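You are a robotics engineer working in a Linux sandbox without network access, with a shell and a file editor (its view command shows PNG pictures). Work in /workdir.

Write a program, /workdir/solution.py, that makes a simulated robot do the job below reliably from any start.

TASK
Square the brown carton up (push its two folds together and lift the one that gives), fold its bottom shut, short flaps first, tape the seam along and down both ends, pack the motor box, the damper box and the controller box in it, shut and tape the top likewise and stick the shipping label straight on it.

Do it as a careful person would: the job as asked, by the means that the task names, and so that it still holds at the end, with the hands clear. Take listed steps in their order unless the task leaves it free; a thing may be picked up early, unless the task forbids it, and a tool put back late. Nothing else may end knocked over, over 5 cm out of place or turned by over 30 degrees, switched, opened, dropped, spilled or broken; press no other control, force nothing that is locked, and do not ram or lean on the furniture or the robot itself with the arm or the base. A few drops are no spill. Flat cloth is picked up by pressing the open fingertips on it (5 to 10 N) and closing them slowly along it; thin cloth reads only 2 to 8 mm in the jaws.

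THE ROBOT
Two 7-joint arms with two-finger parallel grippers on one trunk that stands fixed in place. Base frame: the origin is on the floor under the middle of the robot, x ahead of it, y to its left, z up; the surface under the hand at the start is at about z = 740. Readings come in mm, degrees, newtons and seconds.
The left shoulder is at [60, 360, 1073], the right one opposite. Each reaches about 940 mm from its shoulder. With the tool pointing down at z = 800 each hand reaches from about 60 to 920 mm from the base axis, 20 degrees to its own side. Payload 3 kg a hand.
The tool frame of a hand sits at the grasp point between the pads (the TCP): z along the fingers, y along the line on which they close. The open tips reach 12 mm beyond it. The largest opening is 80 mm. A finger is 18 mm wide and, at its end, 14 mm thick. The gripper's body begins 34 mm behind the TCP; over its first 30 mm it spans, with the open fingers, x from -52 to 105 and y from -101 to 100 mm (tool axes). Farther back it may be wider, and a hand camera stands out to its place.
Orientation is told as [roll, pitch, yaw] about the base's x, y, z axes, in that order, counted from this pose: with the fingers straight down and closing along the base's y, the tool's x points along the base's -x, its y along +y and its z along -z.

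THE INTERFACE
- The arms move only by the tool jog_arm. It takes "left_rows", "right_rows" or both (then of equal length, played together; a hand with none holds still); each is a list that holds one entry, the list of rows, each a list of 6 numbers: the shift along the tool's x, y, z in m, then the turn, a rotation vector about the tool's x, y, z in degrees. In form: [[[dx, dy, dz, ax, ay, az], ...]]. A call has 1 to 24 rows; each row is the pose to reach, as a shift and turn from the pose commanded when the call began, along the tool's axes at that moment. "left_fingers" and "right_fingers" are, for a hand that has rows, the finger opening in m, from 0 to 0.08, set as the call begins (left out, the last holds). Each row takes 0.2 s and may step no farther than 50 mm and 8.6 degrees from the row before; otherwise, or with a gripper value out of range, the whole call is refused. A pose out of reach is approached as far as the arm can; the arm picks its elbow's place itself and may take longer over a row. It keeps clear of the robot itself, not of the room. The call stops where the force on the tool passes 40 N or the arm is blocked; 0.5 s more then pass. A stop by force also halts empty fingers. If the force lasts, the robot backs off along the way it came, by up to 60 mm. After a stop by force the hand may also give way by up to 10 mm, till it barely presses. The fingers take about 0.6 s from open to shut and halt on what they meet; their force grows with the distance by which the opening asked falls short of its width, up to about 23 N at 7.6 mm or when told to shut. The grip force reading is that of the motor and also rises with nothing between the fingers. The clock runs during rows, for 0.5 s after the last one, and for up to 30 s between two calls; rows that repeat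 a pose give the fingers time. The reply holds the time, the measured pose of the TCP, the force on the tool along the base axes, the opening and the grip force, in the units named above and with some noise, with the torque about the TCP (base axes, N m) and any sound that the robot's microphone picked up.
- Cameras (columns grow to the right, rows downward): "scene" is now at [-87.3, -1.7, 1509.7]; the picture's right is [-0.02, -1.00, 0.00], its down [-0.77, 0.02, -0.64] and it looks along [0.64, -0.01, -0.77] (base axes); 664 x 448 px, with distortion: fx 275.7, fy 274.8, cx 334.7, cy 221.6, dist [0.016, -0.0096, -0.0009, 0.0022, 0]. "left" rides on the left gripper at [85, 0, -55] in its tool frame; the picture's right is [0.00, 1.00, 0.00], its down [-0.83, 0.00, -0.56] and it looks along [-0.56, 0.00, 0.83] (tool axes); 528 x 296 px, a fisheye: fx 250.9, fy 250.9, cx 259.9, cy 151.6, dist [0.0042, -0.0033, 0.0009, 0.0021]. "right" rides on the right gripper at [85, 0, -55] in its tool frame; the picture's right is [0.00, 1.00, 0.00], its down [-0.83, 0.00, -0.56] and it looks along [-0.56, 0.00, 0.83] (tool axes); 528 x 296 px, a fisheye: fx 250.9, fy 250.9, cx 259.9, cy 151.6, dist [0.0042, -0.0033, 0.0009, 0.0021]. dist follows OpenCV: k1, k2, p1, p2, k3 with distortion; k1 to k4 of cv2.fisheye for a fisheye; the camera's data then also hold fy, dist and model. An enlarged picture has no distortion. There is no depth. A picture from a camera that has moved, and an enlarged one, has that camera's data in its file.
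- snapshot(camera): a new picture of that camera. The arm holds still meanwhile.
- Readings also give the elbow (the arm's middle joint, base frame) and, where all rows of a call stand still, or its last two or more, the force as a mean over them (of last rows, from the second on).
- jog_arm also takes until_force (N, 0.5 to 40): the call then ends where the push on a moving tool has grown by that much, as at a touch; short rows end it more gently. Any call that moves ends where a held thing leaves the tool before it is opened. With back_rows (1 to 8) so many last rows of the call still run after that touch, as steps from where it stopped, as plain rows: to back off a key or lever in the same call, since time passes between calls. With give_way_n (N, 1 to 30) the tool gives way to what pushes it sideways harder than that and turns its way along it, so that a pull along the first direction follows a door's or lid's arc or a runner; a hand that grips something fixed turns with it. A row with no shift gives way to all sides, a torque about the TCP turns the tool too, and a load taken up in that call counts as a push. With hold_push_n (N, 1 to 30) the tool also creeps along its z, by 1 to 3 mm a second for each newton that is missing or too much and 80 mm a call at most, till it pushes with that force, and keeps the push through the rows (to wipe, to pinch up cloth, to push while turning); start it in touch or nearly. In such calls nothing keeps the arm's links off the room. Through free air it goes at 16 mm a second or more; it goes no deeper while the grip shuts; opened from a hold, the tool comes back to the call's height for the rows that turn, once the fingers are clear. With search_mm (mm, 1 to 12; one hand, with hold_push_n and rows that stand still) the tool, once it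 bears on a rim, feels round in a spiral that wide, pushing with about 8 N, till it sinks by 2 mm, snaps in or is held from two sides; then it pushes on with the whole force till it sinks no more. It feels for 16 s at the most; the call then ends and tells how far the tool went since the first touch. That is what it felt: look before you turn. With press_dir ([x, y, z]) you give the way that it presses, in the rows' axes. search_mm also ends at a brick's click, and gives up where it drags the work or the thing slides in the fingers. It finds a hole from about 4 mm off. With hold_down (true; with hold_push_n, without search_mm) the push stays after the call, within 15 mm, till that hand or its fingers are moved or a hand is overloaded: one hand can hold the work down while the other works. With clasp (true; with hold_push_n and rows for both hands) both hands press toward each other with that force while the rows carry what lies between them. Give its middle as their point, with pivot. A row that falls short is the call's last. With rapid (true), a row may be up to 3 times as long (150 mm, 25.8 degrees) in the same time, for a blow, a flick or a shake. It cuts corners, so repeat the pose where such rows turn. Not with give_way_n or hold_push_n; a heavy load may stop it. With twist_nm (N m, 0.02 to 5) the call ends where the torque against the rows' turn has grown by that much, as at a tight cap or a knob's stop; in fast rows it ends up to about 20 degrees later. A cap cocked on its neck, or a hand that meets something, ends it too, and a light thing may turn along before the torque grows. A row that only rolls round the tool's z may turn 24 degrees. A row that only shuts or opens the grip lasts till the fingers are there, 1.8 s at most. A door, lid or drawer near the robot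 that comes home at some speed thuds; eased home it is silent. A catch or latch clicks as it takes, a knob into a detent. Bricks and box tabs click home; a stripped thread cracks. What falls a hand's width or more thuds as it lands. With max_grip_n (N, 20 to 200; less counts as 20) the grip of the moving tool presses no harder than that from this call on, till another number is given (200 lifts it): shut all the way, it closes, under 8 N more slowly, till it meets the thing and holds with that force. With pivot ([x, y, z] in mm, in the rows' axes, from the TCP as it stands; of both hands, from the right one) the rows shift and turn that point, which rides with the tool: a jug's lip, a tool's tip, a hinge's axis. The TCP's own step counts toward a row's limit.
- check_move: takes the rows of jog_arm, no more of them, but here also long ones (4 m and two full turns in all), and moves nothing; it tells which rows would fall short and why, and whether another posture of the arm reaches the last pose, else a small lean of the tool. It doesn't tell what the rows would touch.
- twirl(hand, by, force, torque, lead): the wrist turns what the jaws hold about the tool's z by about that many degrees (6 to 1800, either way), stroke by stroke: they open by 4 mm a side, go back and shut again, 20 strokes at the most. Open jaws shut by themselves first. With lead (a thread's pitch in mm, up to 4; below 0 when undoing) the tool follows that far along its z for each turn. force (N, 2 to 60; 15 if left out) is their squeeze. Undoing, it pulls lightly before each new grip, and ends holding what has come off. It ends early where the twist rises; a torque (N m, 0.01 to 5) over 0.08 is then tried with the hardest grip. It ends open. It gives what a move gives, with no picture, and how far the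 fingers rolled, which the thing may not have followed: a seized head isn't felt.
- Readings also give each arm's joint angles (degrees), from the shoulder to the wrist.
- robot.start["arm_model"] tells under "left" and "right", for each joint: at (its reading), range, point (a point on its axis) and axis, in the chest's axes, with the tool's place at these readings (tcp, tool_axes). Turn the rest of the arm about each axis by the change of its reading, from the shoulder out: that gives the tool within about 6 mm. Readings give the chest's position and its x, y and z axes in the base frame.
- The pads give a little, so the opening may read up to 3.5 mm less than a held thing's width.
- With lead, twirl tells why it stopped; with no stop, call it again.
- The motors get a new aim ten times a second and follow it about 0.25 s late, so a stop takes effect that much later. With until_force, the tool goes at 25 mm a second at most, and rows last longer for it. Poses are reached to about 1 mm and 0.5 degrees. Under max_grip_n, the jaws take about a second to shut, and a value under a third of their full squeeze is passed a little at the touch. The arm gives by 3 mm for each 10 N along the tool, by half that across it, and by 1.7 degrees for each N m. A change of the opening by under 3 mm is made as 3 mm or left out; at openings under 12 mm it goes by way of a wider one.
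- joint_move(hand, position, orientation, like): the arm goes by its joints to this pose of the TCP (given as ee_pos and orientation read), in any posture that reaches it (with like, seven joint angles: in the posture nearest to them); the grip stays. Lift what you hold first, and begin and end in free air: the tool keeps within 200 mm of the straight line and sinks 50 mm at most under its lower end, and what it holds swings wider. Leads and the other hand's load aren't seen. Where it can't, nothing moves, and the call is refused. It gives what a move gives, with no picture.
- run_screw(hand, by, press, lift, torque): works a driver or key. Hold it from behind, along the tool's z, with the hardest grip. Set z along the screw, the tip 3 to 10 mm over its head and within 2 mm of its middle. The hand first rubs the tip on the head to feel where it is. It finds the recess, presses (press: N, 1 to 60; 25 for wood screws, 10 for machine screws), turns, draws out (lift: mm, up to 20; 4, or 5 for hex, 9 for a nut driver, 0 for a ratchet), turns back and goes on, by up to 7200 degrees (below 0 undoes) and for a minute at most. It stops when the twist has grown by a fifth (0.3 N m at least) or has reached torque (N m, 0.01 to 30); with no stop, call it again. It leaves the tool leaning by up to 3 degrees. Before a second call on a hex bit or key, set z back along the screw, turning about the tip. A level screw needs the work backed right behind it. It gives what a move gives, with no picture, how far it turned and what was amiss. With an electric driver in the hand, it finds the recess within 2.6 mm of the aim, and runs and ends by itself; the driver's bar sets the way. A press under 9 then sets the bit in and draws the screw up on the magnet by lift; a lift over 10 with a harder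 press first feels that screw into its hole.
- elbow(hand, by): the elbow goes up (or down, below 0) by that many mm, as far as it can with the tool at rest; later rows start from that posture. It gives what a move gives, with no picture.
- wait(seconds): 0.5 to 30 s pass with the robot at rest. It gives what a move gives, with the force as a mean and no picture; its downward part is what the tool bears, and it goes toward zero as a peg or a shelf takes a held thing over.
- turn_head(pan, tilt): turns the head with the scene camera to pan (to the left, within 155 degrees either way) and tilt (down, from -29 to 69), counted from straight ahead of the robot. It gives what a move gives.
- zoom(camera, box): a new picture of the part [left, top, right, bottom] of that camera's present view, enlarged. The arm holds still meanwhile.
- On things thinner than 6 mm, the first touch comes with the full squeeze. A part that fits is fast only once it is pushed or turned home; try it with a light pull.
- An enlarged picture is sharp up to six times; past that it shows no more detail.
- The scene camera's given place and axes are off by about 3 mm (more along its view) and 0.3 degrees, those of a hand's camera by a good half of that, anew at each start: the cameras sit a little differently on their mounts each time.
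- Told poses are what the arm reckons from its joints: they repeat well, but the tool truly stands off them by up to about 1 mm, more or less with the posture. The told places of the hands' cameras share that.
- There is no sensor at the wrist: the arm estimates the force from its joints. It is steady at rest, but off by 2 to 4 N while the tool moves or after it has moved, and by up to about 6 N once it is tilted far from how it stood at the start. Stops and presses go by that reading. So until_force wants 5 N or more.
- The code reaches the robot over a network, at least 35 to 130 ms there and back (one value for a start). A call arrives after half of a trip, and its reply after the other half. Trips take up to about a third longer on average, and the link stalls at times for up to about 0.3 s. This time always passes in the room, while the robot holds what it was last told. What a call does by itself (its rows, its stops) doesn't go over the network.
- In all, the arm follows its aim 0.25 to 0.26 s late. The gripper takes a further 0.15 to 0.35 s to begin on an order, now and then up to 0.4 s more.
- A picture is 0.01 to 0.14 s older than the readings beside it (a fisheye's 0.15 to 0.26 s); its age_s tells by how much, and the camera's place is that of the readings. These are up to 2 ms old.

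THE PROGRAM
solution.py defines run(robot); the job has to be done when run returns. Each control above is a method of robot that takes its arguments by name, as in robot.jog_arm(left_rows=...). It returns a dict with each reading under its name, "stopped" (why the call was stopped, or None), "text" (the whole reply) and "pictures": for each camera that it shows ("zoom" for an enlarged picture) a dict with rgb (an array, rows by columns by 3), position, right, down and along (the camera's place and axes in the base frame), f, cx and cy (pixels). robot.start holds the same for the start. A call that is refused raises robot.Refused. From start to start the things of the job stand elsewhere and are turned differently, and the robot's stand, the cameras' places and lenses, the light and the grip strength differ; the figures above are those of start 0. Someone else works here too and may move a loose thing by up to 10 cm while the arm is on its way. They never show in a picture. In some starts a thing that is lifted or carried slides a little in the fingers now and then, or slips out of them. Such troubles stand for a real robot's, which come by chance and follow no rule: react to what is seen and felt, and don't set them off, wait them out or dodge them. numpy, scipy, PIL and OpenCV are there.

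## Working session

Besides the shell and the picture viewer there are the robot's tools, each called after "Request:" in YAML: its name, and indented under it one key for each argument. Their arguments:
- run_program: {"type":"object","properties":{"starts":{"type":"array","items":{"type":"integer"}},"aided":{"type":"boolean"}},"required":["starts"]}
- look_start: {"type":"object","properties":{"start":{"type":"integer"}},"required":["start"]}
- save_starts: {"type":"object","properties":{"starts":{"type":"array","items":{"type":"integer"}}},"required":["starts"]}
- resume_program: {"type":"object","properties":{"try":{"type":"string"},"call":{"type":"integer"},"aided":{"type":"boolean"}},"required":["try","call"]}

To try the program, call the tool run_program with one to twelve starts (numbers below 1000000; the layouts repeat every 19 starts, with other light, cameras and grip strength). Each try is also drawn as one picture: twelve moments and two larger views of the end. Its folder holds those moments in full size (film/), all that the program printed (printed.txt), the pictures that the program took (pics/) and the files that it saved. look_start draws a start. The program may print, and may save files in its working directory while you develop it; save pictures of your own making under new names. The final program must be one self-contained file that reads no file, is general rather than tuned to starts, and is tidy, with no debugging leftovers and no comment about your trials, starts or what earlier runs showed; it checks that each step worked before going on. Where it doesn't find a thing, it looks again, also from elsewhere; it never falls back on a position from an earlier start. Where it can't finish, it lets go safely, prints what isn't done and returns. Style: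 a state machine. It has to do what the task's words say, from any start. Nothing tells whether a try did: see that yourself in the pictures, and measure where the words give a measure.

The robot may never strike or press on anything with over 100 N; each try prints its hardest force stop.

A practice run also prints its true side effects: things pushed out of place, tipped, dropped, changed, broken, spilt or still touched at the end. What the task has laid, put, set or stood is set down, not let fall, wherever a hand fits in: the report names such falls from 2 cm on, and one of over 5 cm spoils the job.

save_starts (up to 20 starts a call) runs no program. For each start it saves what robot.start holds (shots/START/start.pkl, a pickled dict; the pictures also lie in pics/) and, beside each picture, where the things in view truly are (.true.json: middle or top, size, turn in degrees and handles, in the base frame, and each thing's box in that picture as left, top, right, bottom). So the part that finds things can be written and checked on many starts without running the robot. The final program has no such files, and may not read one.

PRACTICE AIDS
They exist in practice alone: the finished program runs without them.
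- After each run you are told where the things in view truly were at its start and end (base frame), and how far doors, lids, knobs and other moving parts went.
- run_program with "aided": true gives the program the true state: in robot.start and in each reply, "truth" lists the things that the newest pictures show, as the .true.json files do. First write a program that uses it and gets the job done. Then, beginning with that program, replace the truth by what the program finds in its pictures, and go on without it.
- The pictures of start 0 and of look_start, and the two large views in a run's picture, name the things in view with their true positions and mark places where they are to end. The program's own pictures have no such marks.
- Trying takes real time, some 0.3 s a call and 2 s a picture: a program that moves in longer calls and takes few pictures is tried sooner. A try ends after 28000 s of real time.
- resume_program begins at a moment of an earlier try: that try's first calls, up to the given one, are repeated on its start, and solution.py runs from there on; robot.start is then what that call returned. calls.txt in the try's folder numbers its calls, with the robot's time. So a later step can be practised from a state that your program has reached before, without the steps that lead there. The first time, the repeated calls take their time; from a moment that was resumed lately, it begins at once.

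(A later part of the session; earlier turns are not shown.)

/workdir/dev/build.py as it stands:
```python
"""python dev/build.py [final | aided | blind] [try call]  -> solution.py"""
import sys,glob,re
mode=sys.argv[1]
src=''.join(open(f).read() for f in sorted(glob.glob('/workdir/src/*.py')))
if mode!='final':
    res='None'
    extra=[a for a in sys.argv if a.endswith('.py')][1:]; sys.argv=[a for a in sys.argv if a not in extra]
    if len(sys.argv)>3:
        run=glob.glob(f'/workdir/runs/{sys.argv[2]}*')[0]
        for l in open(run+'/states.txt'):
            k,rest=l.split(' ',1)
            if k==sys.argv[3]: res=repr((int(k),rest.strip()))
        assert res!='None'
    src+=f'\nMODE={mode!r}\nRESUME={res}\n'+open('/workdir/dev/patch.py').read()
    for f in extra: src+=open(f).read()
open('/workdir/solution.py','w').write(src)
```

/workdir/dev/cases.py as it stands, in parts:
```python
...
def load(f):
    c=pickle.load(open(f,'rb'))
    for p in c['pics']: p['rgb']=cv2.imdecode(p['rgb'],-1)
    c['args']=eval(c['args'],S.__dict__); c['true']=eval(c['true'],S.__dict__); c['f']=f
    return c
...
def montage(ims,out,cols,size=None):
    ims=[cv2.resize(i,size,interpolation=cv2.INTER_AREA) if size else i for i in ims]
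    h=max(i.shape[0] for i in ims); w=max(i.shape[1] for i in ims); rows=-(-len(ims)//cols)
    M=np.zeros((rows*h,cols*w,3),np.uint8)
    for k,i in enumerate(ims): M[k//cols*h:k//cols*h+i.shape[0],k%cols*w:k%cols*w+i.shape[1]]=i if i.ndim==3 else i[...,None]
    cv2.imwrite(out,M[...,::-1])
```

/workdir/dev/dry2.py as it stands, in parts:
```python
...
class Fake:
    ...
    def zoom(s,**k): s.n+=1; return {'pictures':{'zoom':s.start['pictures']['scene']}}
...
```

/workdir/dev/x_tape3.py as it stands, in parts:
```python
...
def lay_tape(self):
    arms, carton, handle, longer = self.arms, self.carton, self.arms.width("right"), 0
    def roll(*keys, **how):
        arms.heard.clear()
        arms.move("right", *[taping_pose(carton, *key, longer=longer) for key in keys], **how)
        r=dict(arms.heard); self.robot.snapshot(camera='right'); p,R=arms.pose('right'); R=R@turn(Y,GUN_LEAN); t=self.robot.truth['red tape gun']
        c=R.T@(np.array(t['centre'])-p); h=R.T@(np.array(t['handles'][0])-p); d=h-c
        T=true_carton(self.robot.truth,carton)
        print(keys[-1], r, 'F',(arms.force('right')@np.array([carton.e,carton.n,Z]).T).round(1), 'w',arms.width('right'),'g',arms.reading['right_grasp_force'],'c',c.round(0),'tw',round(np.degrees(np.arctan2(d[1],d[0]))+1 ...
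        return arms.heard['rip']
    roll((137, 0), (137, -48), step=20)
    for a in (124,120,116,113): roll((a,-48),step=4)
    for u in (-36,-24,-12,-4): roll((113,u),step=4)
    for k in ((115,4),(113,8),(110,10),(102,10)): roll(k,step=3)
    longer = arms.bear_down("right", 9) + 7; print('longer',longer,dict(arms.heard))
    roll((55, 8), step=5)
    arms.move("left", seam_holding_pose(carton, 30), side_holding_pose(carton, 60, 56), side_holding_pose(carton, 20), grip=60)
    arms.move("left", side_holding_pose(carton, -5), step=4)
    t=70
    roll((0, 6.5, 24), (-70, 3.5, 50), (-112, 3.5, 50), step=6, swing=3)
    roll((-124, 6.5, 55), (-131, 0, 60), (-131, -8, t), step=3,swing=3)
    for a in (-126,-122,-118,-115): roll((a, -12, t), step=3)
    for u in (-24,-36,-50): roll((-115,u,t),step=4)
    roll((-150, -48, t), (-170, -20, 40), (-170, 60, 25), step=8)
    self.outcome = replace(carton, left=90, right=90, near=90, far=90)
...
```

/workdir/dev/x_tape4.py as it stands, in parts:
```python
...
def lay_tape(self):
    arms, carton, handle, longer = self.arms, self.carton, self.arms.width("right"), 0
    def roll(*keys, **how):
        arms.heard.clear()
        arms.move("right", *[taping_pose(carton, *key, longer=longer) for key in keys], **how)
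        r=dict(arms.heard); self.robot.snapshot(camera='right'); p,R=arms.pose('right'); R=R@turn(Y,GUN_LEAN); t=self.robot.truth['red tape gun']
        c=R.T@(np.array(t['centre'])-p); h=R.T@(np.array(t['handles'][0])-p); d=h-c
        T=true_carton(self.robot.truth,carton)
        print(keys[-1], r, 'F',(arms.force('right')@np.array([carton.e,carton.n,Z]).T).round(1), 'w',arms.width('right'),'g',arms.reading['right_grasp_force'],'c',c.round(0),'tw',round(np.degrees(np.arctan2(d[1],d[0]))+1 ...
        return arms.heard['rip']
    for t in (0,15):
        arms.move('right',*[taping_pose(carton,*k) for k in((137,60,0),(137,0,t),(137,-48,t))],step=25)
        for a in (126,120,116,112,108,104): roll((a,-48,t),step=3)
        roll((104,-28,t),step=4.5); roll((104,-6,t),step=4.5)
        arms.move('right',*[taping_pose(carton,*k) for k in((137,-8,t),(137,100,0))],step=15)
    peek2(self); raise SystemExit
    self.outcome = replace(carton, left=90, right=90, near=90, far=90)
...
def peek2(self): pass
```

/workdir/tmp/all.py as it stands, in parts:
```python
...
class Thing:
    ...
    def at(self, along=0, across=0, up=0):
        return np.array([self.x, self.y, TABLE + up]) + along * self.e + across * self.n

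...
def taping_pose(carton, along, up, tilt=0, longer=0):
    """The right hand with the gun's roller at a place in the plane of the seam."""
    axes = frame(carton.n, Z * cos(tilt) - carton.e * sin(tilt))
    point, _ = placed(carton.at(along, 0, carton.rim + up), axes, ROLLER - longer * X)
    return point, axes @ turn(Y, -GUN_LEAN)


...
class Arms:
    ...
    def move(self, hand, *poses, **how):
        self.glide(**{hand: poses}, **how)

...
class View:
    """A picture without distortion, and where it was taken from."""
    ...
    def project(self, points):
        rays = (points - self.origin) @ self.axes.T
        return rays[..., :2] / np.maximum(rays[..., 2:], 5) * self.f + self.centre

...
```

Request:
resume_program:
  try: "086_start62"
  call: 162
  aided: true

```text
start 62: the program ran to its end; ended at 399 s after 52 calls; force stops 0; side effects: ship carton back bottom is still touched; ship carton front bottom is still touched; ship gun is still touched; picture: runs/091_start62/film.png
truly, at the start (base frame, mm): brown carton middle [605.0, -264.0, 742.0], turned -85.0 degrees; motor box middle [489.0, -48.0, 765.0], turned 121.0 degrees; brown carton inside top [561.0, -268.0, 818.0], turned -85.0 degrees; damper box middle [478.0, 47.0, 757.0], turned 40.0 degrees; controller box middle [583.0, 98.0, 755.0], turned 84.0 degrees; shipping label middle [697.0, -33.0, 815.0], turned -106.0 degrees; landing cloth middle [545.0, 239.0, 760.0], its own corners [[571.0, 339.0, 741.0], [606.0, 260.0, 756.0], [576.0, 188.0, 782.0], [428.0, 276.0, 741.0]], 23% lying open; brown carton back bottom flap middle [529.0, -421.0, 751.0], turned to 0.0 degrees (shut 90.0, open 0.0); brown carton front bottom flap middle [517.0, -272.0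, 742.0], turned to 0.0 degrees (shut 90.0, open 0.0); brown carton left bottom flap middle [518.0, -236.0, 748.0], turned to 0.0 degrees (shut 90.0, open 0.0); label feeder middle [723.0, -40.0, 777.0], turned -106.0 degrees; brown carton back wall middle [618.0, -414.0, 751.0], turned to 178.0 degrees (shut 90.0, open 0.0); brown carton left wall middle [603.0, -229.0, 748.0], turned to 2.0 degrees (shut 90.0, open 0.0); brown carton back top flap middle [706.0, -406.0, 751.0], turned to 0.0 degrees (shut 90.0, open 0.0); brown carton front top flap middle [694.0, -257.0, 742.0], turned to 0.0 degrees (shut 90.0, open 0.0); brown carton left top flap middle [687.0, -222.0, 748.0], turned to 0.0 degrees (shut 90.0, open 0.0)
truly, at the end (base frame, mm): brown carton middle [576.0, -352.0, 866.0], turned 26.0 degrees; motor box middle [460.0, -573.0, 765.0], turned 44.0 degrees; brown carton inside top [542.0, -283.0, 911.0], turned 26.0 degrees; damper box middle [774.0, -572.0, 757.0], turned -45.0 degrees; controller box middle [583.0, 98.0, 755.0], turned 84.0 degrees; shipping label middle [697.0, -33.0, 815.0], turned -106.0 degrees; brown carton left bottom flap middle [479.0, -315.0, 909.0], turned to 96.7 degrees (shut 90.0, open 0.0); red tape gun middle [717.0, -203.0, 1155.0], turned -59.0 degrees; brown carton front bottom flap middle [559.0, -318.0, 917.0], turned to 89.7 degrees (shut 90.0, open 0.0); brown carton back bottom flap middle [531.0, -245.0, 917.0], turned to 90.3 degrees (shut 90.0, open 0.0); brown carton left wall middle [445.0, -331.0, 866.0], turned to 87.4 degrees (shut 90.0, open 0.0); brown carton back wall middle [514.0, -211.0, 866.0], turned to 92.6 degrees (shut 90.0, open 0.0); brown carton right bottom flap middle [611.0, -248.0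, 913.0], turned to 90.0 degrees (shut 90.0, open 0.0); brown carton left top flap middle [445.0, -331.0, 781.0], turned to 0.0 degrees (shut 90.0, open 0.0); brown carton front top flap middle [577.0, -353.0, 778.0], turned to -1.7 degrees (shut 90.0, open 0.0); brown carton right wall middle [646.0, -232.0, 866.0], turned to 87.4 degrees (shut 90.0, open 0.0)
truly, parts that move: brown carton back bottom flap turns from 90 (shut) to 0 (open) degrees: 0 at the start, 0 to 90.3 on the way, 90.3 at the end; brown carton front bottom flap turns from 90 (shut) to 0 (open) degrees: 0 at the start, 0 to 89.7 on the way, 89.7 at the end; brown carton left bottom flap turns from 90 (shut) to 0 (open) degrees: 0 at the start, 0 to 96.7 on the way, 96.7 at the end; brown carton back wall turns from 90 (shut) to 0 (open) degrees: 178 at the start, 92.6 to 178 on the way, 92.6 at the end; brown carton left wall turns from 90 (shut) to 0 (open) degrees: 2 at the start, 2 to 87.4 on the way, 87.4 at the end; brown carton back top flap turns from 90 (shut) to 0 (open) degrees: 0 at the start, 0 to 3.9 on the way, 3.6 at the end; brown carton front top flap turns from 90 (shut) to 0 (open) degrees: 0 at the start, -2.3 to 1.5 on the way, -1.7 at the end; brown carton left top flap turns from 90 (shut) to 0 (open) degrees: 0 at the start, 0 to 0 on the way, 0 at the end
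(126, -48, 0) {} F [ 2.7 -0.2 -2.8] w 22.0 g 22.0 c [-30.  17.  -0.] tw 0.9 C -2.6 90
(120, -48, 0) {} F [ 5.9  0.3 -3. ] w 22.0 g 22.2 c [-30.  17.   0.] tw 0.8 C -2.6 90
(116, -48, 0) {'rip': 1} F [ 6.8 -0.4 -3. ] w 22.0 g 21.7 c [-29.  18.   0.] tw -0.1 C -2.6 90
(112, -48, 0) {} F [ 7.6 -1.5 -3.4] w 22.4 g 21.5 c [-30.  18.  -1.] tw -1.2 C -2.6 90
(108, -48, 0) {} F [ 9.3 -0.5 -3. ] w 22.8 g 22.4 c [-29.  18.  -1.] tw -1.9 C -2.6 90
(104, -48, 0) {} F [ 7.7 -0.9 -2.1] w 23.1 g 21.9 c [-29.  20.  -1.] tw -3.4 C -2.6 90
(104, -28, 0) {} F [ 6.7 -0.8 -5.9] w 23.4 g 22.4 c [-30.  20.  -1.] tw -4.0 C -3.1 90
(104, -6, 0) {} F [ 6.7 -1.5 -4.2] w 23.4 g 22.1 c [-29.  20.  -1.] tw -4.0 C -3.1 90
(126, -48, 15) {} F [ 2.2 -0.3 -2.3] w 22.0 g 21.6 c [-31.  17.  -1.] tw 1.1 C -2.6 90
(120, -48, 15) {} F [ 5.9  0.  -3.2] w 22.0 g 22.3 c [-31.  17.  -2.] tw 0.8 C -3.1 90
(116, -48, 15) {} F [ 8.4  1.3 -2. ] w 22.0 g 22.0 c [-31.  18.  -1.] tw -0.5 C -3.1 90
(112, -48, 15) {} F [ 9.3 -0.  -1.7] w 22.8 g 21.7 c [-31.  19.  -2.] tw -1.4 C -3.1 90
(108, -48, 15) {} F [ 9.2  0.2 -2.1] w 23.4 g 22.3 c [-31.  19.  -2.] tw -3.4 C -3.1 90
(104, -48, 15) {} F [ 8.9 -0.4 -1.1] w 23.8 g 22.0 c [-31.  20.  -2.] tw -5.0 C -3.1 90
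(104, -28, 15) {} F [ 4.5 -0.7 -3.8] w 23.8 g 22.2 c [-31.  20.  -2.] tw -4.7 C -3.1 90
(104, -6, 15) {} F [ 4.5 -0.2 -3.9] w 23.4 g 21.3 c [-31.  20.  -1.] tw -4.5 C -3.1 90
calls 214 real 63
```

```bash
cd /workdir && python - <<'E'
import sys; sys.path.insert(0,'dev'); import cases,glob,cv2,numpy as np
from all import *
ims=[]
for f in sorted(glob.glob('runs/086_*/case_*_see_tap.pkl'))[::7][:4]:
    c=cases.load(f); p=c['pics'][0]; v=View(p,p['table_tint']); g=c['true']
    for up in (54,):
        # rectify to plane at height up, gun coords e -60..190, n -100..80 at 3 px/mm
        E,N=np.meshgrid(np.arange(-60,190,1/3),np.arange(80,-100,-1/3))
        P=g.at(up=up)+E[...,None]*g.e+N[...,None]*g.n
        px=v.project(P).astype(np.float32); im=cv2.remap(p['rgb'],px[...,0],px[...,1],cv2.INTER_CUBIC)
        cv2.circle(im,(int((141.5+60)*3),int((80+50)*3)),36,(0,255,0),1)
        ims.append(im)
cases.montage(ims,'tmp/m.png',2)
E
grep heard runs/091_start62/moves.txt | sed 's/|.*!!//'
```

```text
184 373.4 jog tape:2076 lay_tape:2065  heard: rip
196 383.1 jog tape:2076 lay_tape:2067  heard: snap
```

View /workdir/tmp/m.png

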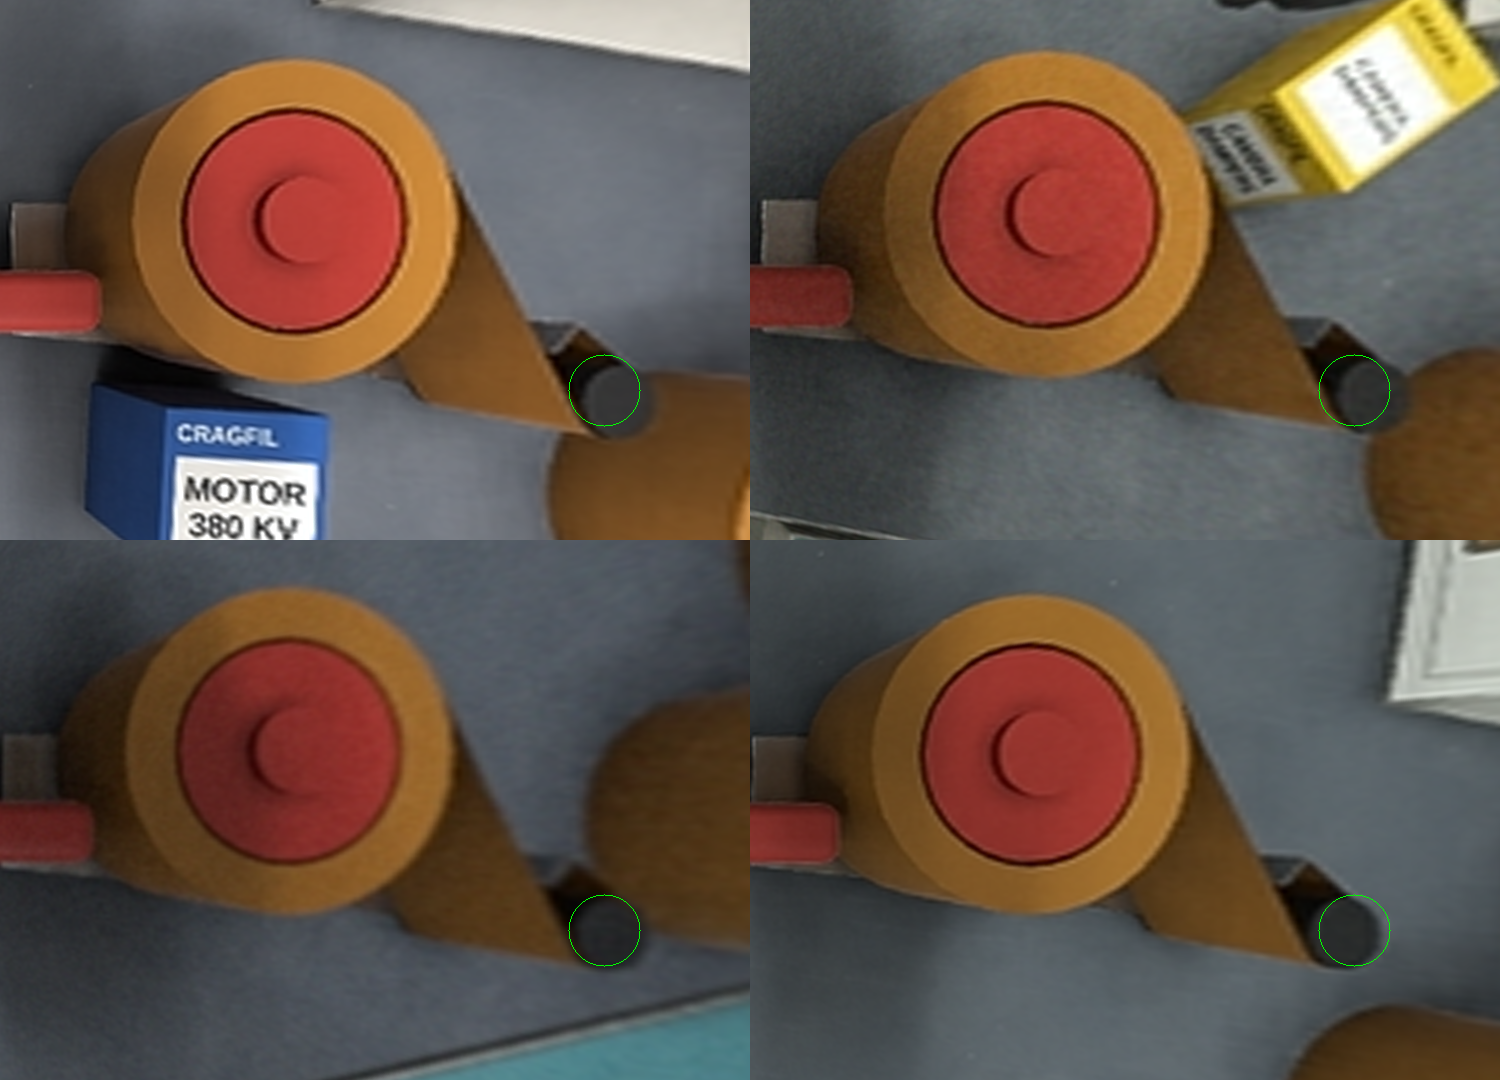

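```bash
cd /workdir && python - <<'E'
s=open('/workdir/dev/x_tape4.py').read()
i=s.index("    for t in (0,15)"); j=s.index("    peek2(self); raise")
s=s[:i]+'''    for t,a in ((-10,104),(-10,116),(-20,110),(0,113),(-10,110),(-10,110),(-10,110)):
        arms.move('right',*[taping_pose(carton,*k) for k in((137,60,0),(137,0,t),(137,-48,t))],step=25)
        roll((a,-48,t),step=4.5); roll((a,-4,t),step=4.5)
        arms.move('right',*[taping_pose(carton,*k) for k in((137,-8,t),(137,100,0))],step=15)
'''+s[j:]
open('/workdir/dev/x_tape4.py','w').write(s)
E
python dev/build.py blind 086_start62 162 dev/x_tape4.py
```

```text
(no output)
```

Request:
resume_program:
  try: "086_start62"
  call: 162
  aided: true

```text
start 62: the program ran to its end; ended at 395 s after 38 calls; force stops 0; side effects: ship gun is still touched; picture: runs/092_start62/film.png
truly, at the start (base frame, mm): brown carton middle [605.0, -264.0, 742.0], turned -85.0 degrees; motor box middle [489.0, -48.0, 765.0], turned 121.0 degrees; brown carton inside top [561.0, -268.0, 818.0], turned -85.0 degrees; damper box middle [478.0, 47.0, 757.0], turned 40.0 degrees; controller box middle [583.0, 98.0, 755.0], turned 84.0 degrees; shipping label middle [697.0, -33.0, 815.0], turned -106.0 degrees; landing cloth middle [545.0, 239.0, 760.0], its own corners [[571.0, 339.0, 741.0], [606.0, 260.0, 756.0], [576.0, 188.0, 782.0], [428.0, 276.0, 741.0]], 23% lying open; brown carton back bottom flap middle [529.0, -421.0, 751.0], turned to 0.0 degrees (shut 90.0, open 0.0); brown carton front bottom flap middle [517.0, -272.0, 742.0], turned to 0.0 degrees (shut 90.0, open 0.0); brown carton left bottom flap middle [518.0, -236.0, 748.0], turned to 0.0 degrees (shut 90.0, open 0.0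); label feeder middle [723.0, -40.0, 777.0], turned -106.0 degrees; brown carton back wall middle [618.0, -414.0, 751.0], turned to 178.0 degrees (shut 90.0, open 0.0); brown carton left wall middle [603.0, -229.0, 748.0], turned to 2.0 degrees (shut 90.0, open 0.0); brown carton back top flap middle [706.0, -406.0, 751.0], turned to 0.0 degrees (shut 90.0, open 0.0); brown carton front top flap middle [694.0, -257.0, 742.0], turned to 0.0 degrees (shut 90.0, open 0.0); brown carton left top flap middle [687.0, -222.0, 748.0], turned to 0.0 degrees (shut 90.0, open 0.0)
truly, at the end (base frame, mm): brown carton middle [470.0, -125.0, 866.0], turned -58.0 degrees; motor box middle [460.0, -573.0, 765.0], turned 44.0 degrees; brown carton inside top [535.0, -84.0, 911.0], turned -58.0 degrees; damper box middle [774.0, -572.0, 757.0], turned -45.0 degrees; controller box middle [583.0, 98.0, 755.0], turned 84.0 degrees; shipping label middle [697.0, -33.0, 815.0], turned -106.0 degrees; red tape gun middle [745.0, -188.0, 1055.0], turned -144.0 degrees; brown carton right bottom flap middle [577.0, -149.0, 914.0], turned to 89.2 degrees (shut 90.0, open 0.0); brown carton back bottom flap middle [579.0, -65.0, 941.0], turned to 51.9 degrees (shut 90.0, open 0.0); brown carton right wall middle [596.0, -182.0, 866.0], turned to 87.4 degrees (shut 90.0, open 0.0); brown carton front bottom flap middle [495.0, -109.0, 941.0], turned to 50.9 degrees (shut 90.0, open 0.0); brown carton back wall middle [604.0, -49.0, 866.0], turned to 92.6 degrees (shut 90.0, open 0.0); brown carton left bottom flap middle [497.0, -25.0, 909.0], turned to 96.1 degrees (shut 90.0, open 0.0); label feeder middle [723.0, -40.0, 777.0], turned -106.0 degrees; carton leaflet middle [936.0, -311.0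, 873.0], turned -89.0 degrees; brown carton back top flap middle [604.0, -49.0, 778.0], turned to 0.9 degrees (shut 90.0, open 0.0)
truly, parts that move: brown carton back bottom flap turns from 90 (shut) to 0 (open) degrees: 0 at the start, 0 to 90.3 on the way, 51.9 at the end; brown carton front bottom flap turns from 90 (shut) to 0 (open) degrees: 0 at the start, 0 to 89.6 on the way, 50.9 at the end; brown carton left bottom flap turns from 90 (shut) to 0 (open) degrees: 0 at the start, 0 to 96.7 on the way, 96.1 at the end; brown carton back wall turns from 90 (shut) to 0 (open) degrees: 178 at the start, 92.6 to 178 on the way, 92.6 at the end; brown carton left wall turns from 90 (shut) to 0 (open) degrees: 2 at the start, 2 to 87.4 on the way, 87.4 at the end; brown carton back top flap turns from 90 (shut) to 0 (open) degrees: 0 at the start, 0 to 4 on the way, 0.9 at the end; brown carton front top flap turns from 90 (shut) to 0 (open) degrees: 0 at the start, -2.3 to 1.5 on the way, -2.1 at the end; brown carton left top flap turns from 90 (shut) to 0 (open) degrees: 0 at the start, 0 to 0 on the way, 0 at the end
(104, -48, -10) {'rip': 1} F [ 7.6 -1.6 -2.4] w 23.4 g 21.8 c [-29.  19.  -0.] tw -3.4 C -2.6 90
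(104, -4, -10) {'rip': 1} F [ 6.4 -0.7 -4.1] w 23.4 g 22.1 c [-30.  20.  -1.] tw -4.0 C -3.1 90
(116, -48, -10) {'rip': 1} F [ 6.5 -0.5 -2.8] w 22.0 g 22.0 c [-32.  18.  -1.] tw 0.2 C -2.6 90
(116, -4, -10) {} F [ 4.9 -0.9 -4.4] w 22.4 g 21.7 c [-32.  17.  -1.] tw -0.1 C -3.1 90
   reach 191 tape:2075 lay_tape:2064 right hand out of reach, approached as far as the arm can: row 5 (row 5: the arm would meet the other arm; short by 5.0 mm and 1.0 degrees)
stopped in row 6 (right hand): the arm was blocked (upper arm on the other arm); the commanded pose is now the measured one
tape: the right arm finds no way there
letting go: stopped in row 1 (left hand): the arm was blocked (hand on the other arm); the commanded pose is now the measured one
   reach 197 let_go:2030 rise:1334 left hand out of reach, approached as far as the arm can: row 1 (row 1: the arm would meet the other arm; short by 29.0 mm and 0.0 degrees)
letting go: stopped in row 1 (left hand): the arm was blocked (hand on the other arm); the commanded pose is now the measured one
letting go: the right arm finds no way there
survey: the right arm finds no way there
too much trouble 200
calls 200 real 62
```

```bash
cd /workdir && python - <<'E'
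s=open('/workdir/dev/x_tape4.py').read()
i=s.index("    for t,a in ("); j=s.index("    peek2(self); raise")
s=s[:i]+'''    def away(): arms.move('right',*[taping_pose(carton,*k) for k in((137,-8,0),(137,100,0),(137,0,0))],step=20); print()
    roll((137,0),(137,-4),step=20)
    roll((113,-4),step=4); roll((113,-48),step=4); roll((113,-4),step=4); away()
    roll((137,-48),step=20)
    for u in (-48,-37,-26,-15,-4): roll((124,u+3),(112,u),(112,u),step=4)
    away(); roll((137,-48),step=20)
    roll(*[k for u in (-48,-37,-26,-15,-4) for k in((122,u+3),(110,u),(110,u))],step=6)
    away(); roll((137,-48),step=20)
    roll((113,-48),(113,-4),step=4.5)
    away()
'''+s[j:]
open('/workdir/dev/x_tape4.py','w').write(s)
E
python dev/build.py blind 086_start62 162 dev/x_tape4.py
```

```text
(no output)
```

Request:
resume_program:
  try: "086_start62"
  call: 162
  aided: true

```text
start 62: the program ran to its end; ended at 420 s after 49 calls; force stops 0; side effects: ship carton back bottom is still touched; ship carton front bottom is still touched; ship gun is still touched; picture: runs/093_start62/film.png
truly, at the start (base frame, mm): brown carton middle [605.0, -264.0, 742.0], turned -85.0 degrees; motor box middle [489.0, -48.0, 765.0], turned 121.0 degrees; brown carton inside top [561.0, -268.0, 818.0], turned -85.0 degrees; damper box middle [478.0, 47.0, 757.0], turned 40.0 degrees; controller box middle [583.0, 98.0, 755.0], turned 84.0 degrees; shipping label middle [697.0, -33.0, 815.0], turned -106.0 degrees; landing cloth middle [545.0, 239.0, 760.0], its own corners [[571.0, 339.0, 741.0], [606.0, 260.0, 756.0], [576.0, 188.0, 782.0], [428.0, 276.0, 741.0]], 23% lying open; brown carton back bottom flap middle [529.0, -421.0, 751.0], turned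 to 0.0 degrees (shut 90.0, open 0.0); brown carton front bottom flap middle [517.0, -272.0, 742.0], turned to 0.0 degrees (shut 90.0, open 0.0); brown carton left bottom flap middle [518.0, -236.0, 748.0], turned to 0.0 degrees (shut 90.0, open 0.0); label feeder middle [723.0, -40.0, 777.0], turned -106.0 degrees; brown carton back wall middle [618.0, -414.0, 751.0], turned to 178.0 degrees (shut 90.0, open 0.0); brown carton left wall middle [603.0, -229.0, 748.0], turned to 2.0 degrees (shut 90.0, open 0.0); brown carton back top flap middle [706.0, -406.0, 751.0], turned to 0.0 degrees (shut 90.0, open 0.0); brown carton front top flap middle [694.0, -257.0, 742.0], turned to 0.0 degrees (shut 90.0, open 0.0); brown carton left top flap middle [687.0, -222.0, 748.0], turned to 0.0 degrees (shut 90.0, open 0.0)
truly, at the end (base frame, mm): brown carton middle [576.0, -352.0, 866.0], turned 26.0 degrees; motor box middle [460.0, -573.0, 765.0], turned 44.0 degrees; brown carton inside top [542.0, -283.0, 911.0], turned 26.0 degrees; damper box middle [774.0, -572.0, 757.0], turned -45.0 degrees; controller box middle [583.0, 98.0, 755.0], turned 84.0 degrees; shipping label middle [697.0, -33.0, 815.0], turned -106.0 degrees; brown carton left bottom flap middle [479.0, -316.0, 909.0], turned to 96.7 degrees (shut 90.0, open 0.0); red tape gun middle [718.0, -203.0, 1050.0], turned -59.0 degrees; brown carton front bottom flap middle [559.0, -318.0, 917.0], turned to 90.1 degrees (shut 90.0, open 0.0); brown carton back bottom flap middle [531.0, -246.0, 917.0], turned to 90.3 degrees (shut 90.0, open 0.0); brown carton left wall middle [444.0, -331.0, 866.0], turned to 87.4 degrees (shut 90.0, open 0.0); brown carton back wall middle [514.0, -211.0, 866.0], turned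 to 92.6 degrees (shut 90.0, open 0.0); brown carton right bottom flap middle [611.0, -248.0, 913.0], turned to 90.0 degrees (shut 90.0, open 0.0); brown carton left top flap middle [444.0, -331.0, 781.0], turned to 0.0 degrees (shut 90.0, open 0.0); brown carton front top flap middle [576.0, -353.0, 778.0], turned to -1.5 degrees (shut 90.0, open 0.0); brown carton right wall middle [645.0, -232.0, 866.0], turned to 87.4 degrees (shut 90.0, open 0.0)
truly, parts that move: brown carton back bottom flap turns from 90 (shut) to 0 (open) degrees: 0 at the start, 0 to 90.3 on the way, 90.3 at the end; brown carton front bottom flap turns from 90 (shut) to 0 (open) degrees: 0 at the start, 0 to 90.1 on the way, 90.1 at the end; brown carton left bottom flap turns from 90 (shut) to 0 (open) degrees: 0 at the start, 0 to 96.7 on the way, 96.7 at the end; brown carton back wall turns from 90 (shut) to 0 (open) degrees: 178 at the start, 92.6 to 178 on the way, 92.6 at the end; brown carton left wall turns from 90 (shut) to 0 (open) degrees: 2 at the start, 2 to 87.4 on the way, 87.4 at the end; brown carton back top flap turns from 90 (shut) to 0 (open) degrees: 0 at the start, 0 to 3.6 on the way, 3.4 at the end; brown carton front top flap turns from 90 (shut) to 0 (open) degrees: 0 at the start, -2 to 1.5 on the way, -1.5 at the end; brown carton left top flap turns from 90 (shut) to 0 (open) degrees: 0 at the start, 0 to 0 on the way, 0 at the end
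(137, -4) {} F [ 2.7 -0.9 -2.8] w 22.0 g 22.0 c [-30.  17.  -0.] tw 0.9 C -2.6 90
(113, -4) {'rip': 1} F [ 7.4 -1.2 -2.4] w 22.4 g 22.0 c [-29.  19.  -0.] tw -1.1 C -3.1 90
(113, -48) {'rip': 2} F [ 5.8 -0.8 -2.6] w 22.4 g 22.3 c [-30.  18.  -0.] tw -1.1 C -2.6 90
(113, -4) {'rip': 2} F [ 5.1 -0.8 -3.3] w 22.4 g 22.2 c [-29.  18.  -0.] tw -1.2 C -3.1 90

(137, -48) {} F [ 1.3 -0.3 -2.9] w 22.0 g 22.0 c [-31.  18.   0.] tw 1.0 C -2.6 90
(112, -48) {'rip': 1} F [ 5.8 -0.1 -2.8] w 22.4 g 22.1 c [-31.  19.  -0.] tw -1.3 C -3.1 90
(112, -37) {'rip': 1} F [ 6.6 -0.2 -4. ] w 22.8 g 21.3 c [-31.  18.   0.] tw -1.6 C -3.1 90
(112, -26) {'rip': 1} F [ 7.3 -0.2 -3.4] w 22.8 g 21.8 c [-32.  18.   0.] tw -1.3 C -3.1 90
(112, -15) {'rip': 1} F [ 7.2 -0.6 -3.2] w 22.8 g 21.6 c [-33.  18.  -0.] tw -1.4 C -3.1 90
(112, -4) {'rip': 1} F [ 7.1 -0.8 -2.7] w 22.4 g 21.6 c [-33.  19.  -1.] tw -1.6 C -3.1 90

(137, -48) {} F [ 1.3 -1.7 -1.8] w 22.0 g 21.7 c [-34.  17.  -2.] tw 1.1 C -3.1 90
(110, -4) {'rip': 3} F [ 7.  -1.  -1.7] w 22.8 g 21.9 c [-38.  19.  -2.] tw -1.9 C -3.1 90

(137, -48) {} F [ 2.6 -1.2 -2.9] w 22.0 g 22.3 c [-39.  17.  -2.] tw 1.2 C -3.1 90
(113, -4) {} F [ 6.1 -0.3 -3.5] w 22.4 g 22.5 c [-39.  19.  -2.] tw -1.0 C -3.1 90

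calls 211 real 81
```

```bash
cd /workdir && python - <<'E'
s=open('/workdir/dev/x_tape3.py').read()
i=s.index("    roll((137, 0)"); j=s.index("    longer = arms.bear")
s=s[:i]+'''    roll((137, 0), (137, -48), step=20)
    for u in (-48,-34,-20,-6): roll((123,u+3),(113,u),(113,u),step=4)
    roll((115, 8), (113, 15), (102, 15), step=3)
'''+s[j:]
i=s.index("    for a in (-126,"); j=s.index("    roll((-150, -48")
s=s[:i]+'''    roll((-114,-10,t),step=3); roll((-114,-48,t),step=4)
'''+s[j:]
open('/workdir/dev/x_tape5.py','w').write(s)
E
python dev/build.py blind 086_start62 162 dev/x_tape5.py; cat > tmp/last.py <<'E'
import sys; sys.path.insert(0,'dev'); import cases,glob,cv2,numpy as np
f=sorted(glob.glob(f'runs/{sys.argv[1]}*/pics/*zoom.png'))[-int(sys.argv[2]):]
cases.montage([cv2.imread(g)[...,::-1] for g in f],'tmp/m.png',min(3,len(f)),(520,440))
E
```

```text
(no output)
```

Request:
resume_program:
  try: "086_start62"
  call: 162
  aided: true

```text
start 62: the program ran to its end; ended at 457 s after 64 calls; force stops 0; side effects: none; picture: runs/094_start62/film.png
truly, at the start (base frame, mm): brown carton middle [605.0, -264.0, 742.0], turned -85.0 degrees; motor box middle [489.0, -48.0, 765.0], turned 121.0 degrees; brown carton inside top [561.0, -268.0, 818.0], turned -85.0 degrees; damper box middle [478.0, 47.0, 757.0], turned 40.0 degrees; controller box middle [583.0, 98.0, 755.0], turned 84.0 degrees; shipping label middle [697.0, -33.0, 815.0], turned -106.0 degrees; landing cloth middle [545.0, 239.0, 760.0], its own corners [[571.0, 339.0, 741.0], [606.0, 260.0, 756.0], [576.0, 188.0, 782.0], [428.0, 276.0, 741.0]], 23% lying open; brown carton back bottom flap middle [529.0, -421.0, 751.0], turned to 0.0 degrees (shut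 90.0, open 0.0); brown carton front bottom flap middle [517.0, -272.0, 742.0], turned to 0.0 degrees (shut 90.0, open 0.0); brown carton left bottom flap middle [518.0, -236.0, 748.0], turned to 0.0 degrees (shut 90.0, open 0.0); label feeder middle [723.0, -40.0, 777.0], turned -106.0 degrees; brown carton back wall middle [618.0, -414.0, 751.0], turned to 178.0 degrees (shut 90.0, open 0.0); brown carton left wall middle [603.0, -229.0, 748.0], turned to 2.0 degrees (shut 90.0, open 0.0); brown carton back top flap middle [706.0, -406.0, 751.0], turned to 0.0 degrees (shut 90.0, open 0.0); brown carton front top flap middle [694.0, -257.0, 742.0], turned to 0.0 degrees (shut 90.0, open 0.0); brown carton left top flap middle [687.0, -222.0, 748.0], turned to 0.0 degrees (shut 90.0, open 0.0)
truly, at the end (base frame, mm): brown carton middle [577.0, -353.0, 866.0], turned 26.0 degrees; motor box middle [460.0, -573.0, 765.0], turned 44.0 degrees; brown carton inside top [543.0, -284.0, 911.0], turned 26.0 degrees; damper box middle [774.0, -572.0, 757.0], turned -45.0 degrees; controller box middle [583.0, 98.0, 755.0], turned 84.0 degrees; shipping label middle [697.0, -33.0, 815.0], turned -106.0 degrees; brown carton right bottom flap middle [612.0, -249.0, 913.0], turned to 90.0 degrees (shut 90.0, open 0.0); brown carton right wall middle [647.0, -233.0, 866.0], turned to 87.4 degrees (shut 90.0, open 0.0); brown carton front bottom flap middle [560.0, -319.0, 917.0], turned to 90.2 degrees (shut 90.0, open 0.0); brown carton back bottom flap middle [532.0, -247.0, 917.0], turned to 90.3 degrees (shut 90.0, open 0.0); brown carton back wall middle [515.0, -212.0, 866.0], turned to 92.6 degrees (shut 90.0, open 0.0); brown carton left bottom flap middle [481.0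, -317.0, 909.0], turned to 96.7 degrees (shut 90.0, open 0.0); brown carton right top flap middle [647.0, -233.0, 782.0], turned to -0.0 degrees (shut 90.0, open 0.0); brown carton front top flap middle [577.0, -352.0, 778.0], turned to 0.9 degrees (shut 90.0, open 0.0); brown carton left wall middle [446.0, -332.0, 866.0], turned to 87.4 degrees (shut 90.0, open 0.0); brown carton back top flap middle [516.0, -213.0, 778.0], turned to 1.9 degrees (shut 90.0, open 0.0)
truly, parts that move: brown carton back bottom flap turns from 90 (shut) to 0 (open) degrees: 0 at the start, 0 to 90.3 on the way, 90.3 at the end; brown carton front bottom flap turns from 90 (shut) to 0 (open) degrees: 0 at the start, 0 to 90.3 on the way, 90.2 at the end; brown carton left bottom flap turns from 90 (shut) to 0 (open) degrees: 0 at the start, 0 to 96.7 on the way, 96.7 at the end; brown carton back wall turns from 90 (shut) to 0 (open) degrees: 178 at the start, 92.6 to 178 on the way, 92.6 at the end; brown carton left wall turns from 90 (shut) to 0 (open) degrees: 2 at the start, 2 to 87.4 on the way, 87.4 at the end; brown carton back top flap turns from 90 (shut) to 0 (open) degrees: 0 at the start, 0 to 4.1 on the way, 1.9 at the end; brown carton front top flap turns from 90 (shut) to 0 (open) degrees: 0 at the start, -2.5 to 1.5 on the way, 0.9 at the end; brown carton left top flap turns from 90 (shut) to 0 (open) degrees: 0 at the start, 0 to 0 on the way, 0 at the end
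(137, -48) {} F [ 1.2 -0.4 -2.7] w 22.0 g 22.0 c [-30.  18.  -0.] tw 1.0 C -2.4 90
(113, -48) {'rip': 1} F [ 5.9 -0.7 -2.3] w 22.4 g 21.7 c [-30.  18.  -0.] tw -0.9 C -2.4 90
(113, -34) {'rip': 1} F [ 6.3 -0.8 -2.7] w 22.4 g 22.1 c [-31.  18.  -0.] tw -0.9 C -2.4 90
(113, -20) {} F [ 7.  -0.6 -3.3] w 22.4 g 22.2 c [-31.  18.   0.] tw -0.6 C -2.4 90
(113, -6) {'rip': 1} F [ 7.5  0.5 -2.1] w 22.4 g 21.6 c [-31.  18.  -0.] tw -1.1 C -2.9 90
(102, 15) {} F [ 2.7 -1.6  0.1] w 22.0 g 21.9 c [-33.  17.  -1.] tw 0.9 C -2.9 90
longer 6.540000000000045 {'rip': 1}
(55, 8) {'rip': 1} F [2.4 0.  4.4] w 22.0 g 21.8 c [-32.  17.  -1.] tw 1.0 C -2.6 90
(-112, 3.5, 50) {'rip': 8} F [ 1.3 -0.5  1.2] w 22.8 g 22.0 c [-30.  19.  -1.] tw -2.5 C -2.9 90
(-131, -8, 70) {} F [ 2.8  0.3 -1.9] w 22.0 g 21.9 c [-32.  17.  -1.] tw 1.6 C -2.6 90
(-114, -10, 70) {'rip': 1} F [-4.1  0.3 -1. ] w 23.1 g 22.1 c [-32.  15.  -0.] tw 5.1 C -2.9 90
(-114, -48, 70) {'rip': 1} F [-1.8  0.2 -1.7] w 23.1 g 22.1 c [-32.  15.  -1.] tw 5.4 C -2.6 90
(-170, 60, 25) {'snap': 1} F [ 1.7 -0.8 -3.7] w 22.4 g 21.6 c [-32.  16.  -1.] tw 3.2 C -2.6 90
peek 226
calls 226 real 104
```

```bash
cd /workdir && python tmp/last.py 094 2
```

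```text
(no output)
```

View /workdir/tmp/m.png

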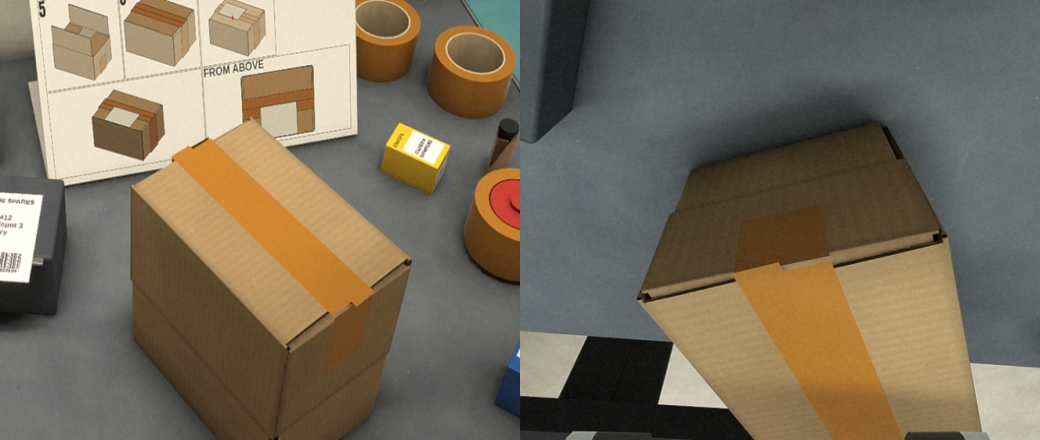

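```bash
cd /workdir && cat dev/dry2.py | cut -c1-260; cat dev/dryall.sh
```

```text
"""dry run of src with a fake robot:  python dev/dry2.py starts..."""
import warnings; warnings.simplefilter('ignore')
import sys,glob,pickle,time,traceback,numpy as np
sys.path[:0]=['/workdir/dev','/workdir/tmp']
import ik,lays
src=''.join(open(f).read() for f in sorted(glob.glob('/workdir/src/*.py')))
open('/workdir/tmp/all.py','w').write(src)
import importlib; S=importlib.import_module('all')
pt=open('/workdir/dev/patch.py').read(); exec(pt[pt.index('def true_carton'):pt.index('def keep')],S.__dict__)
Rot=S.Rotation
np.set_printoptions(suppress=True, precision=1, legacy='1.25')
V='-v' in sys.argv
class Fake:
    class Refused(Exception): pass
    def __init__(s,start):
        s.start=pickle.load(open(f'/workdir/shots/{start}/start.pkl','rb')); s.n=0; s.rows=0; s.q={}; s.job=None; s.said=set()
        s.P={h:(np.array(s.start[h+'_ee_pos']),Rot.from_euler('xyz',s.start[h+'_orientation'],degrees=True).as_matrix()@S.FINGERS_DOWN) for h in S.HANDS}; s.w={'left':80,'right':80}
    def rd(s):
        r={'clock':0,'stopped':None,'text':'clock\nheard: rip, snap','truth':[],'pictures':s.start['pictures']}
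        fr={f.f_code.co_name:f for f,_ in traceback.walk_stack(None)}; F=[0,0,0]
        if 'break_folds' in fr: F=list(14*s.job.carton.e)
        for h,(p,R) in s.P.items():
            r.update({h+'_ee_pos':list(p),h+'_orientation':list(Rot.from_matrix(R@S.FINGERS_DOWN).as_euler('xyz',degrees=True)),h+'_wrist_force':F,h+'_grip_width':s.w[h]})
        return r
    def where(s):
        fr=[f for f in traceback.extract_stack() if f.name in S.Job.__dict__]; return ' '.join(f'{f.name}:{f.lineno}' for f in (fr[:1]+fr[1:][-1:]))
    def say(s,t):
        if (s.where(),t[:8]) not in s.said: print('   ',s.where(),t); s.said.add((s.where(),t[:8]))
    def jog_arm(s,**k):
        s.n+=1; QS={}
        for h in S.HANDS:
            if h+'_rows' not in k: QS[h]=[ik.best(h,*s.P[h])[1]]*24; continue
            p,R=s.P[h]; ms=[]; cl=[]
            if h+'_fingers' in k:
                s.w[h]=k[h+'_fingers']*1000
                if s.w[h]==0:
                    fr={f.f_code.co_name:f for f,_ in traceback.walk_stack(None)}
                    s.w[h]=fr['take_box'].f_locals['box'].width if 'take_box' in fr else 3 if 'pinch' in fr else 22 if 'take_gun' in fr else 0
            rows=k[h+'_rows'][0]; s.rows+=len(rows)
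            for i,r in enumerate(rows):
                q=p+R@np.array(r[:3])*1000; Q=R@Rot.from_rotvec(np.radians(r[3:])).as_matrix()
                if i%2==0 or i==len(rows)-1:
                    ms.append(ik.best(h,q,Q)); pts=S.hand_points((q,Q),s.w[h])
                    cl.append(min((S.clearance(pts,[t]),n) for n,t in list(s.job.things.items())+[('bench',s.job.bench)]) if s.job.bench else (99,''))
            QS[h]=[m[1] for m in ms]; s.P[h]=(q,Q); i=int(np.argmin([m[0] for m in ms]))
            if ms[i][0]<8: s.say(f'{h} margin {ms[i][0]:.0f} row {i+1}/{len(ms)} {ms[i][1]} sw {ms[i][2]}')
            w=s.where()
            if min(cl)[0]<6 and not any(x in w for x in('take_box','carry','release_box','park','pack','put_in','lay_gun','nudge','label','reach_for')) and not(('tape' in w or 'gun' in w) and min(cl)[1]==S.GUN and h=='right'): s.say(f'{h} clear {min(cl)[0]:.0f
        G=[(ik.gap(a,c),i) for i,(a,c) in enumerate(zip(QS['left'],QS['right'])) if a and c]
        if G and min(G)[0][0]<20 and min(G)[0][1] not in('H1H2','BT'): s.say(f'gap {min(G)}')
        return s.rd()
    def joint_move(s,hand,position,orientation,like=None):
        s.n+=1; s.P[hand]=(np.array(position),Rot.from_euler('xyz',orientation,degrees=True).as_matrix()@S.FINGERS_DOWN)
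        Q={h:ik.best(h,*s.P[h]) for h in S.HANDS}
        if Q[hand][0]<8: s.say(f'{hand} JM margin {Q[hand]} {s.P[hand][0]}')
        elif all(q[1] for q in Q.values()):
            g=ik.gap(Q['left'][1],Q['right'][1])
            if g[0]<40 and g[1]!='BT': s.say(f'JM gap {g} '+str([s.P[h][0].round() for h in S.HANDS]))
        return s.rd()
    def elbow(s,**k): s.n+=1; s.packed=True; return s.rd()
    def wait(s,**k): s.n+=1; return s.rd()
    def zoom(s,**k): s.n+=1; return {'pictures':{'zoom':s.start['pictures']['scene']}}
import json,os
def truth(n):
    T=lays.T(n)
    f=f'/workdir/tmp/truth{n%19}.json'
    if os.path.exists(f):
        for k,t in json.load(open(f)).items(): T.setdefault(k,t)
    for t in T.values(): t['n']=0
    return T
if __name__=='__main__':
  for n in [int(a) for a in sys.argv[1:] if a[0]!='-']:
    D=eval(open('/workdir/tmp/layouts.txt').read(),S.__dict__)[n]; print('== start',n,'front',round(D['bench'].front),'left',round(D['bench'].left),'leaf',round(D['bench'].leaflet.x),'gun',S.brief(D['things'][S.GUN]),'lab',S.brief(D['things'][S.LABEL]))
    R=Fake(n); job=S.Job(R); R.job=job; S.Eyes.close_up=lambda *a:None
    S.see_bench=lambda p:D['bench']; S.spot=lambda nm,p,b:job.things.get(nm) or D['things'][nm]; S.see=lambda nm,p,e:e
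    S.see_tape=lambda *a:True; S.see_packed=lambda *a:R.packed; S.see_label=lambda v,c:S.stuck_label(c) if nm in('lay_label','rub_label') else None; S.spot_carton=lambda p,b,g:g[0] if g[0].x else D['carton']; S.see_carton=lambda p,e:e[0]
    state=job.survey
    def carry(name,hand,box,hold,spot,f=job.carry): print(f'    {nm} carry {name[:3]} {hand[0]} {hold} {box.x:.0f},{box.y:.0f},{box.yaw:.0f} -> {spot.x:.0f},{spot.y:.0f},{spot.yaw:.0f}'); f(name,hand,box,hold,spot)
    def nudge(name,room,f=job.nudge): b=job.things[name]; r=f(name,room); print('    nudge',name,(job.things[name].at()-b.at()).round()); return r
    cp=S.__dict__.setdefault('cp0',S.choose_pinch)
    def pin(*a): r=cp(*a); return r
    S.choose_pinch=pin
    job.carry=carry; job.nudge=nudge
    try:
      for i in range(40):
        job.tries=1+sum(1 for _ in ()) if i==0 else (job.tries+1 if state.__name__==nm and len(job.done)==nd else 1); nd=len(job.done)
        R.packed=False; t=time.process_time(); nm=state.__name__; before=dict(job.things); state(); state=job.next_state()
        if V: print(nm,R.n,R.rows,f'{time.process_time()-t:.1f}s')
        if nm=='survey': print('   ',S.brief(job.carton),'->',*[S.brief(x)[:22] for x in(job.squaring_site,job.folding_site,job.taping_site)],f'{time.process_time()-t:.1f}s', 'ratings',[round(f(x).rating(job.obstacles(*S.BOX_SIZES))) for f,x in((S.squaring_pla
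        if nm=='slide_carton': print('    slide',S.brief(job.carton))
        if time.process_time()-t>15: print('    slow',nm,round(time.process_time()-t))
        if not state or (nm=='square' and '-s' in sys.argv): break
    except (S.Trouble,KeyError) as e: print('   TROUBLE',nm,repr(e))
    print('    calls',R.n,'rows',R.rows)
export OMP_NUM_THREADS=1; cd /workdir; python dev/dry2.py >/dev/null
(timeout 560 python dev/dry2.py 0 1 2 3 4 5 6 7 8 9 > tmp/d0.txt 2>&1 & sleep 2; timeout 560 python dev/dry2.py 10 11 12 13 14 15 16 17 18 > tmp/d1.txt 2>&1; wait); cat tmp/d0.txt tmp/d1.txt | grep -v "right clear -[12] tape gun\|ratings\|calls" | sed 's/B(//g; s/== start \([0-9]*\).*/== \1/; s/array//g' | cut -c1-200 > tmp/d.txt
```

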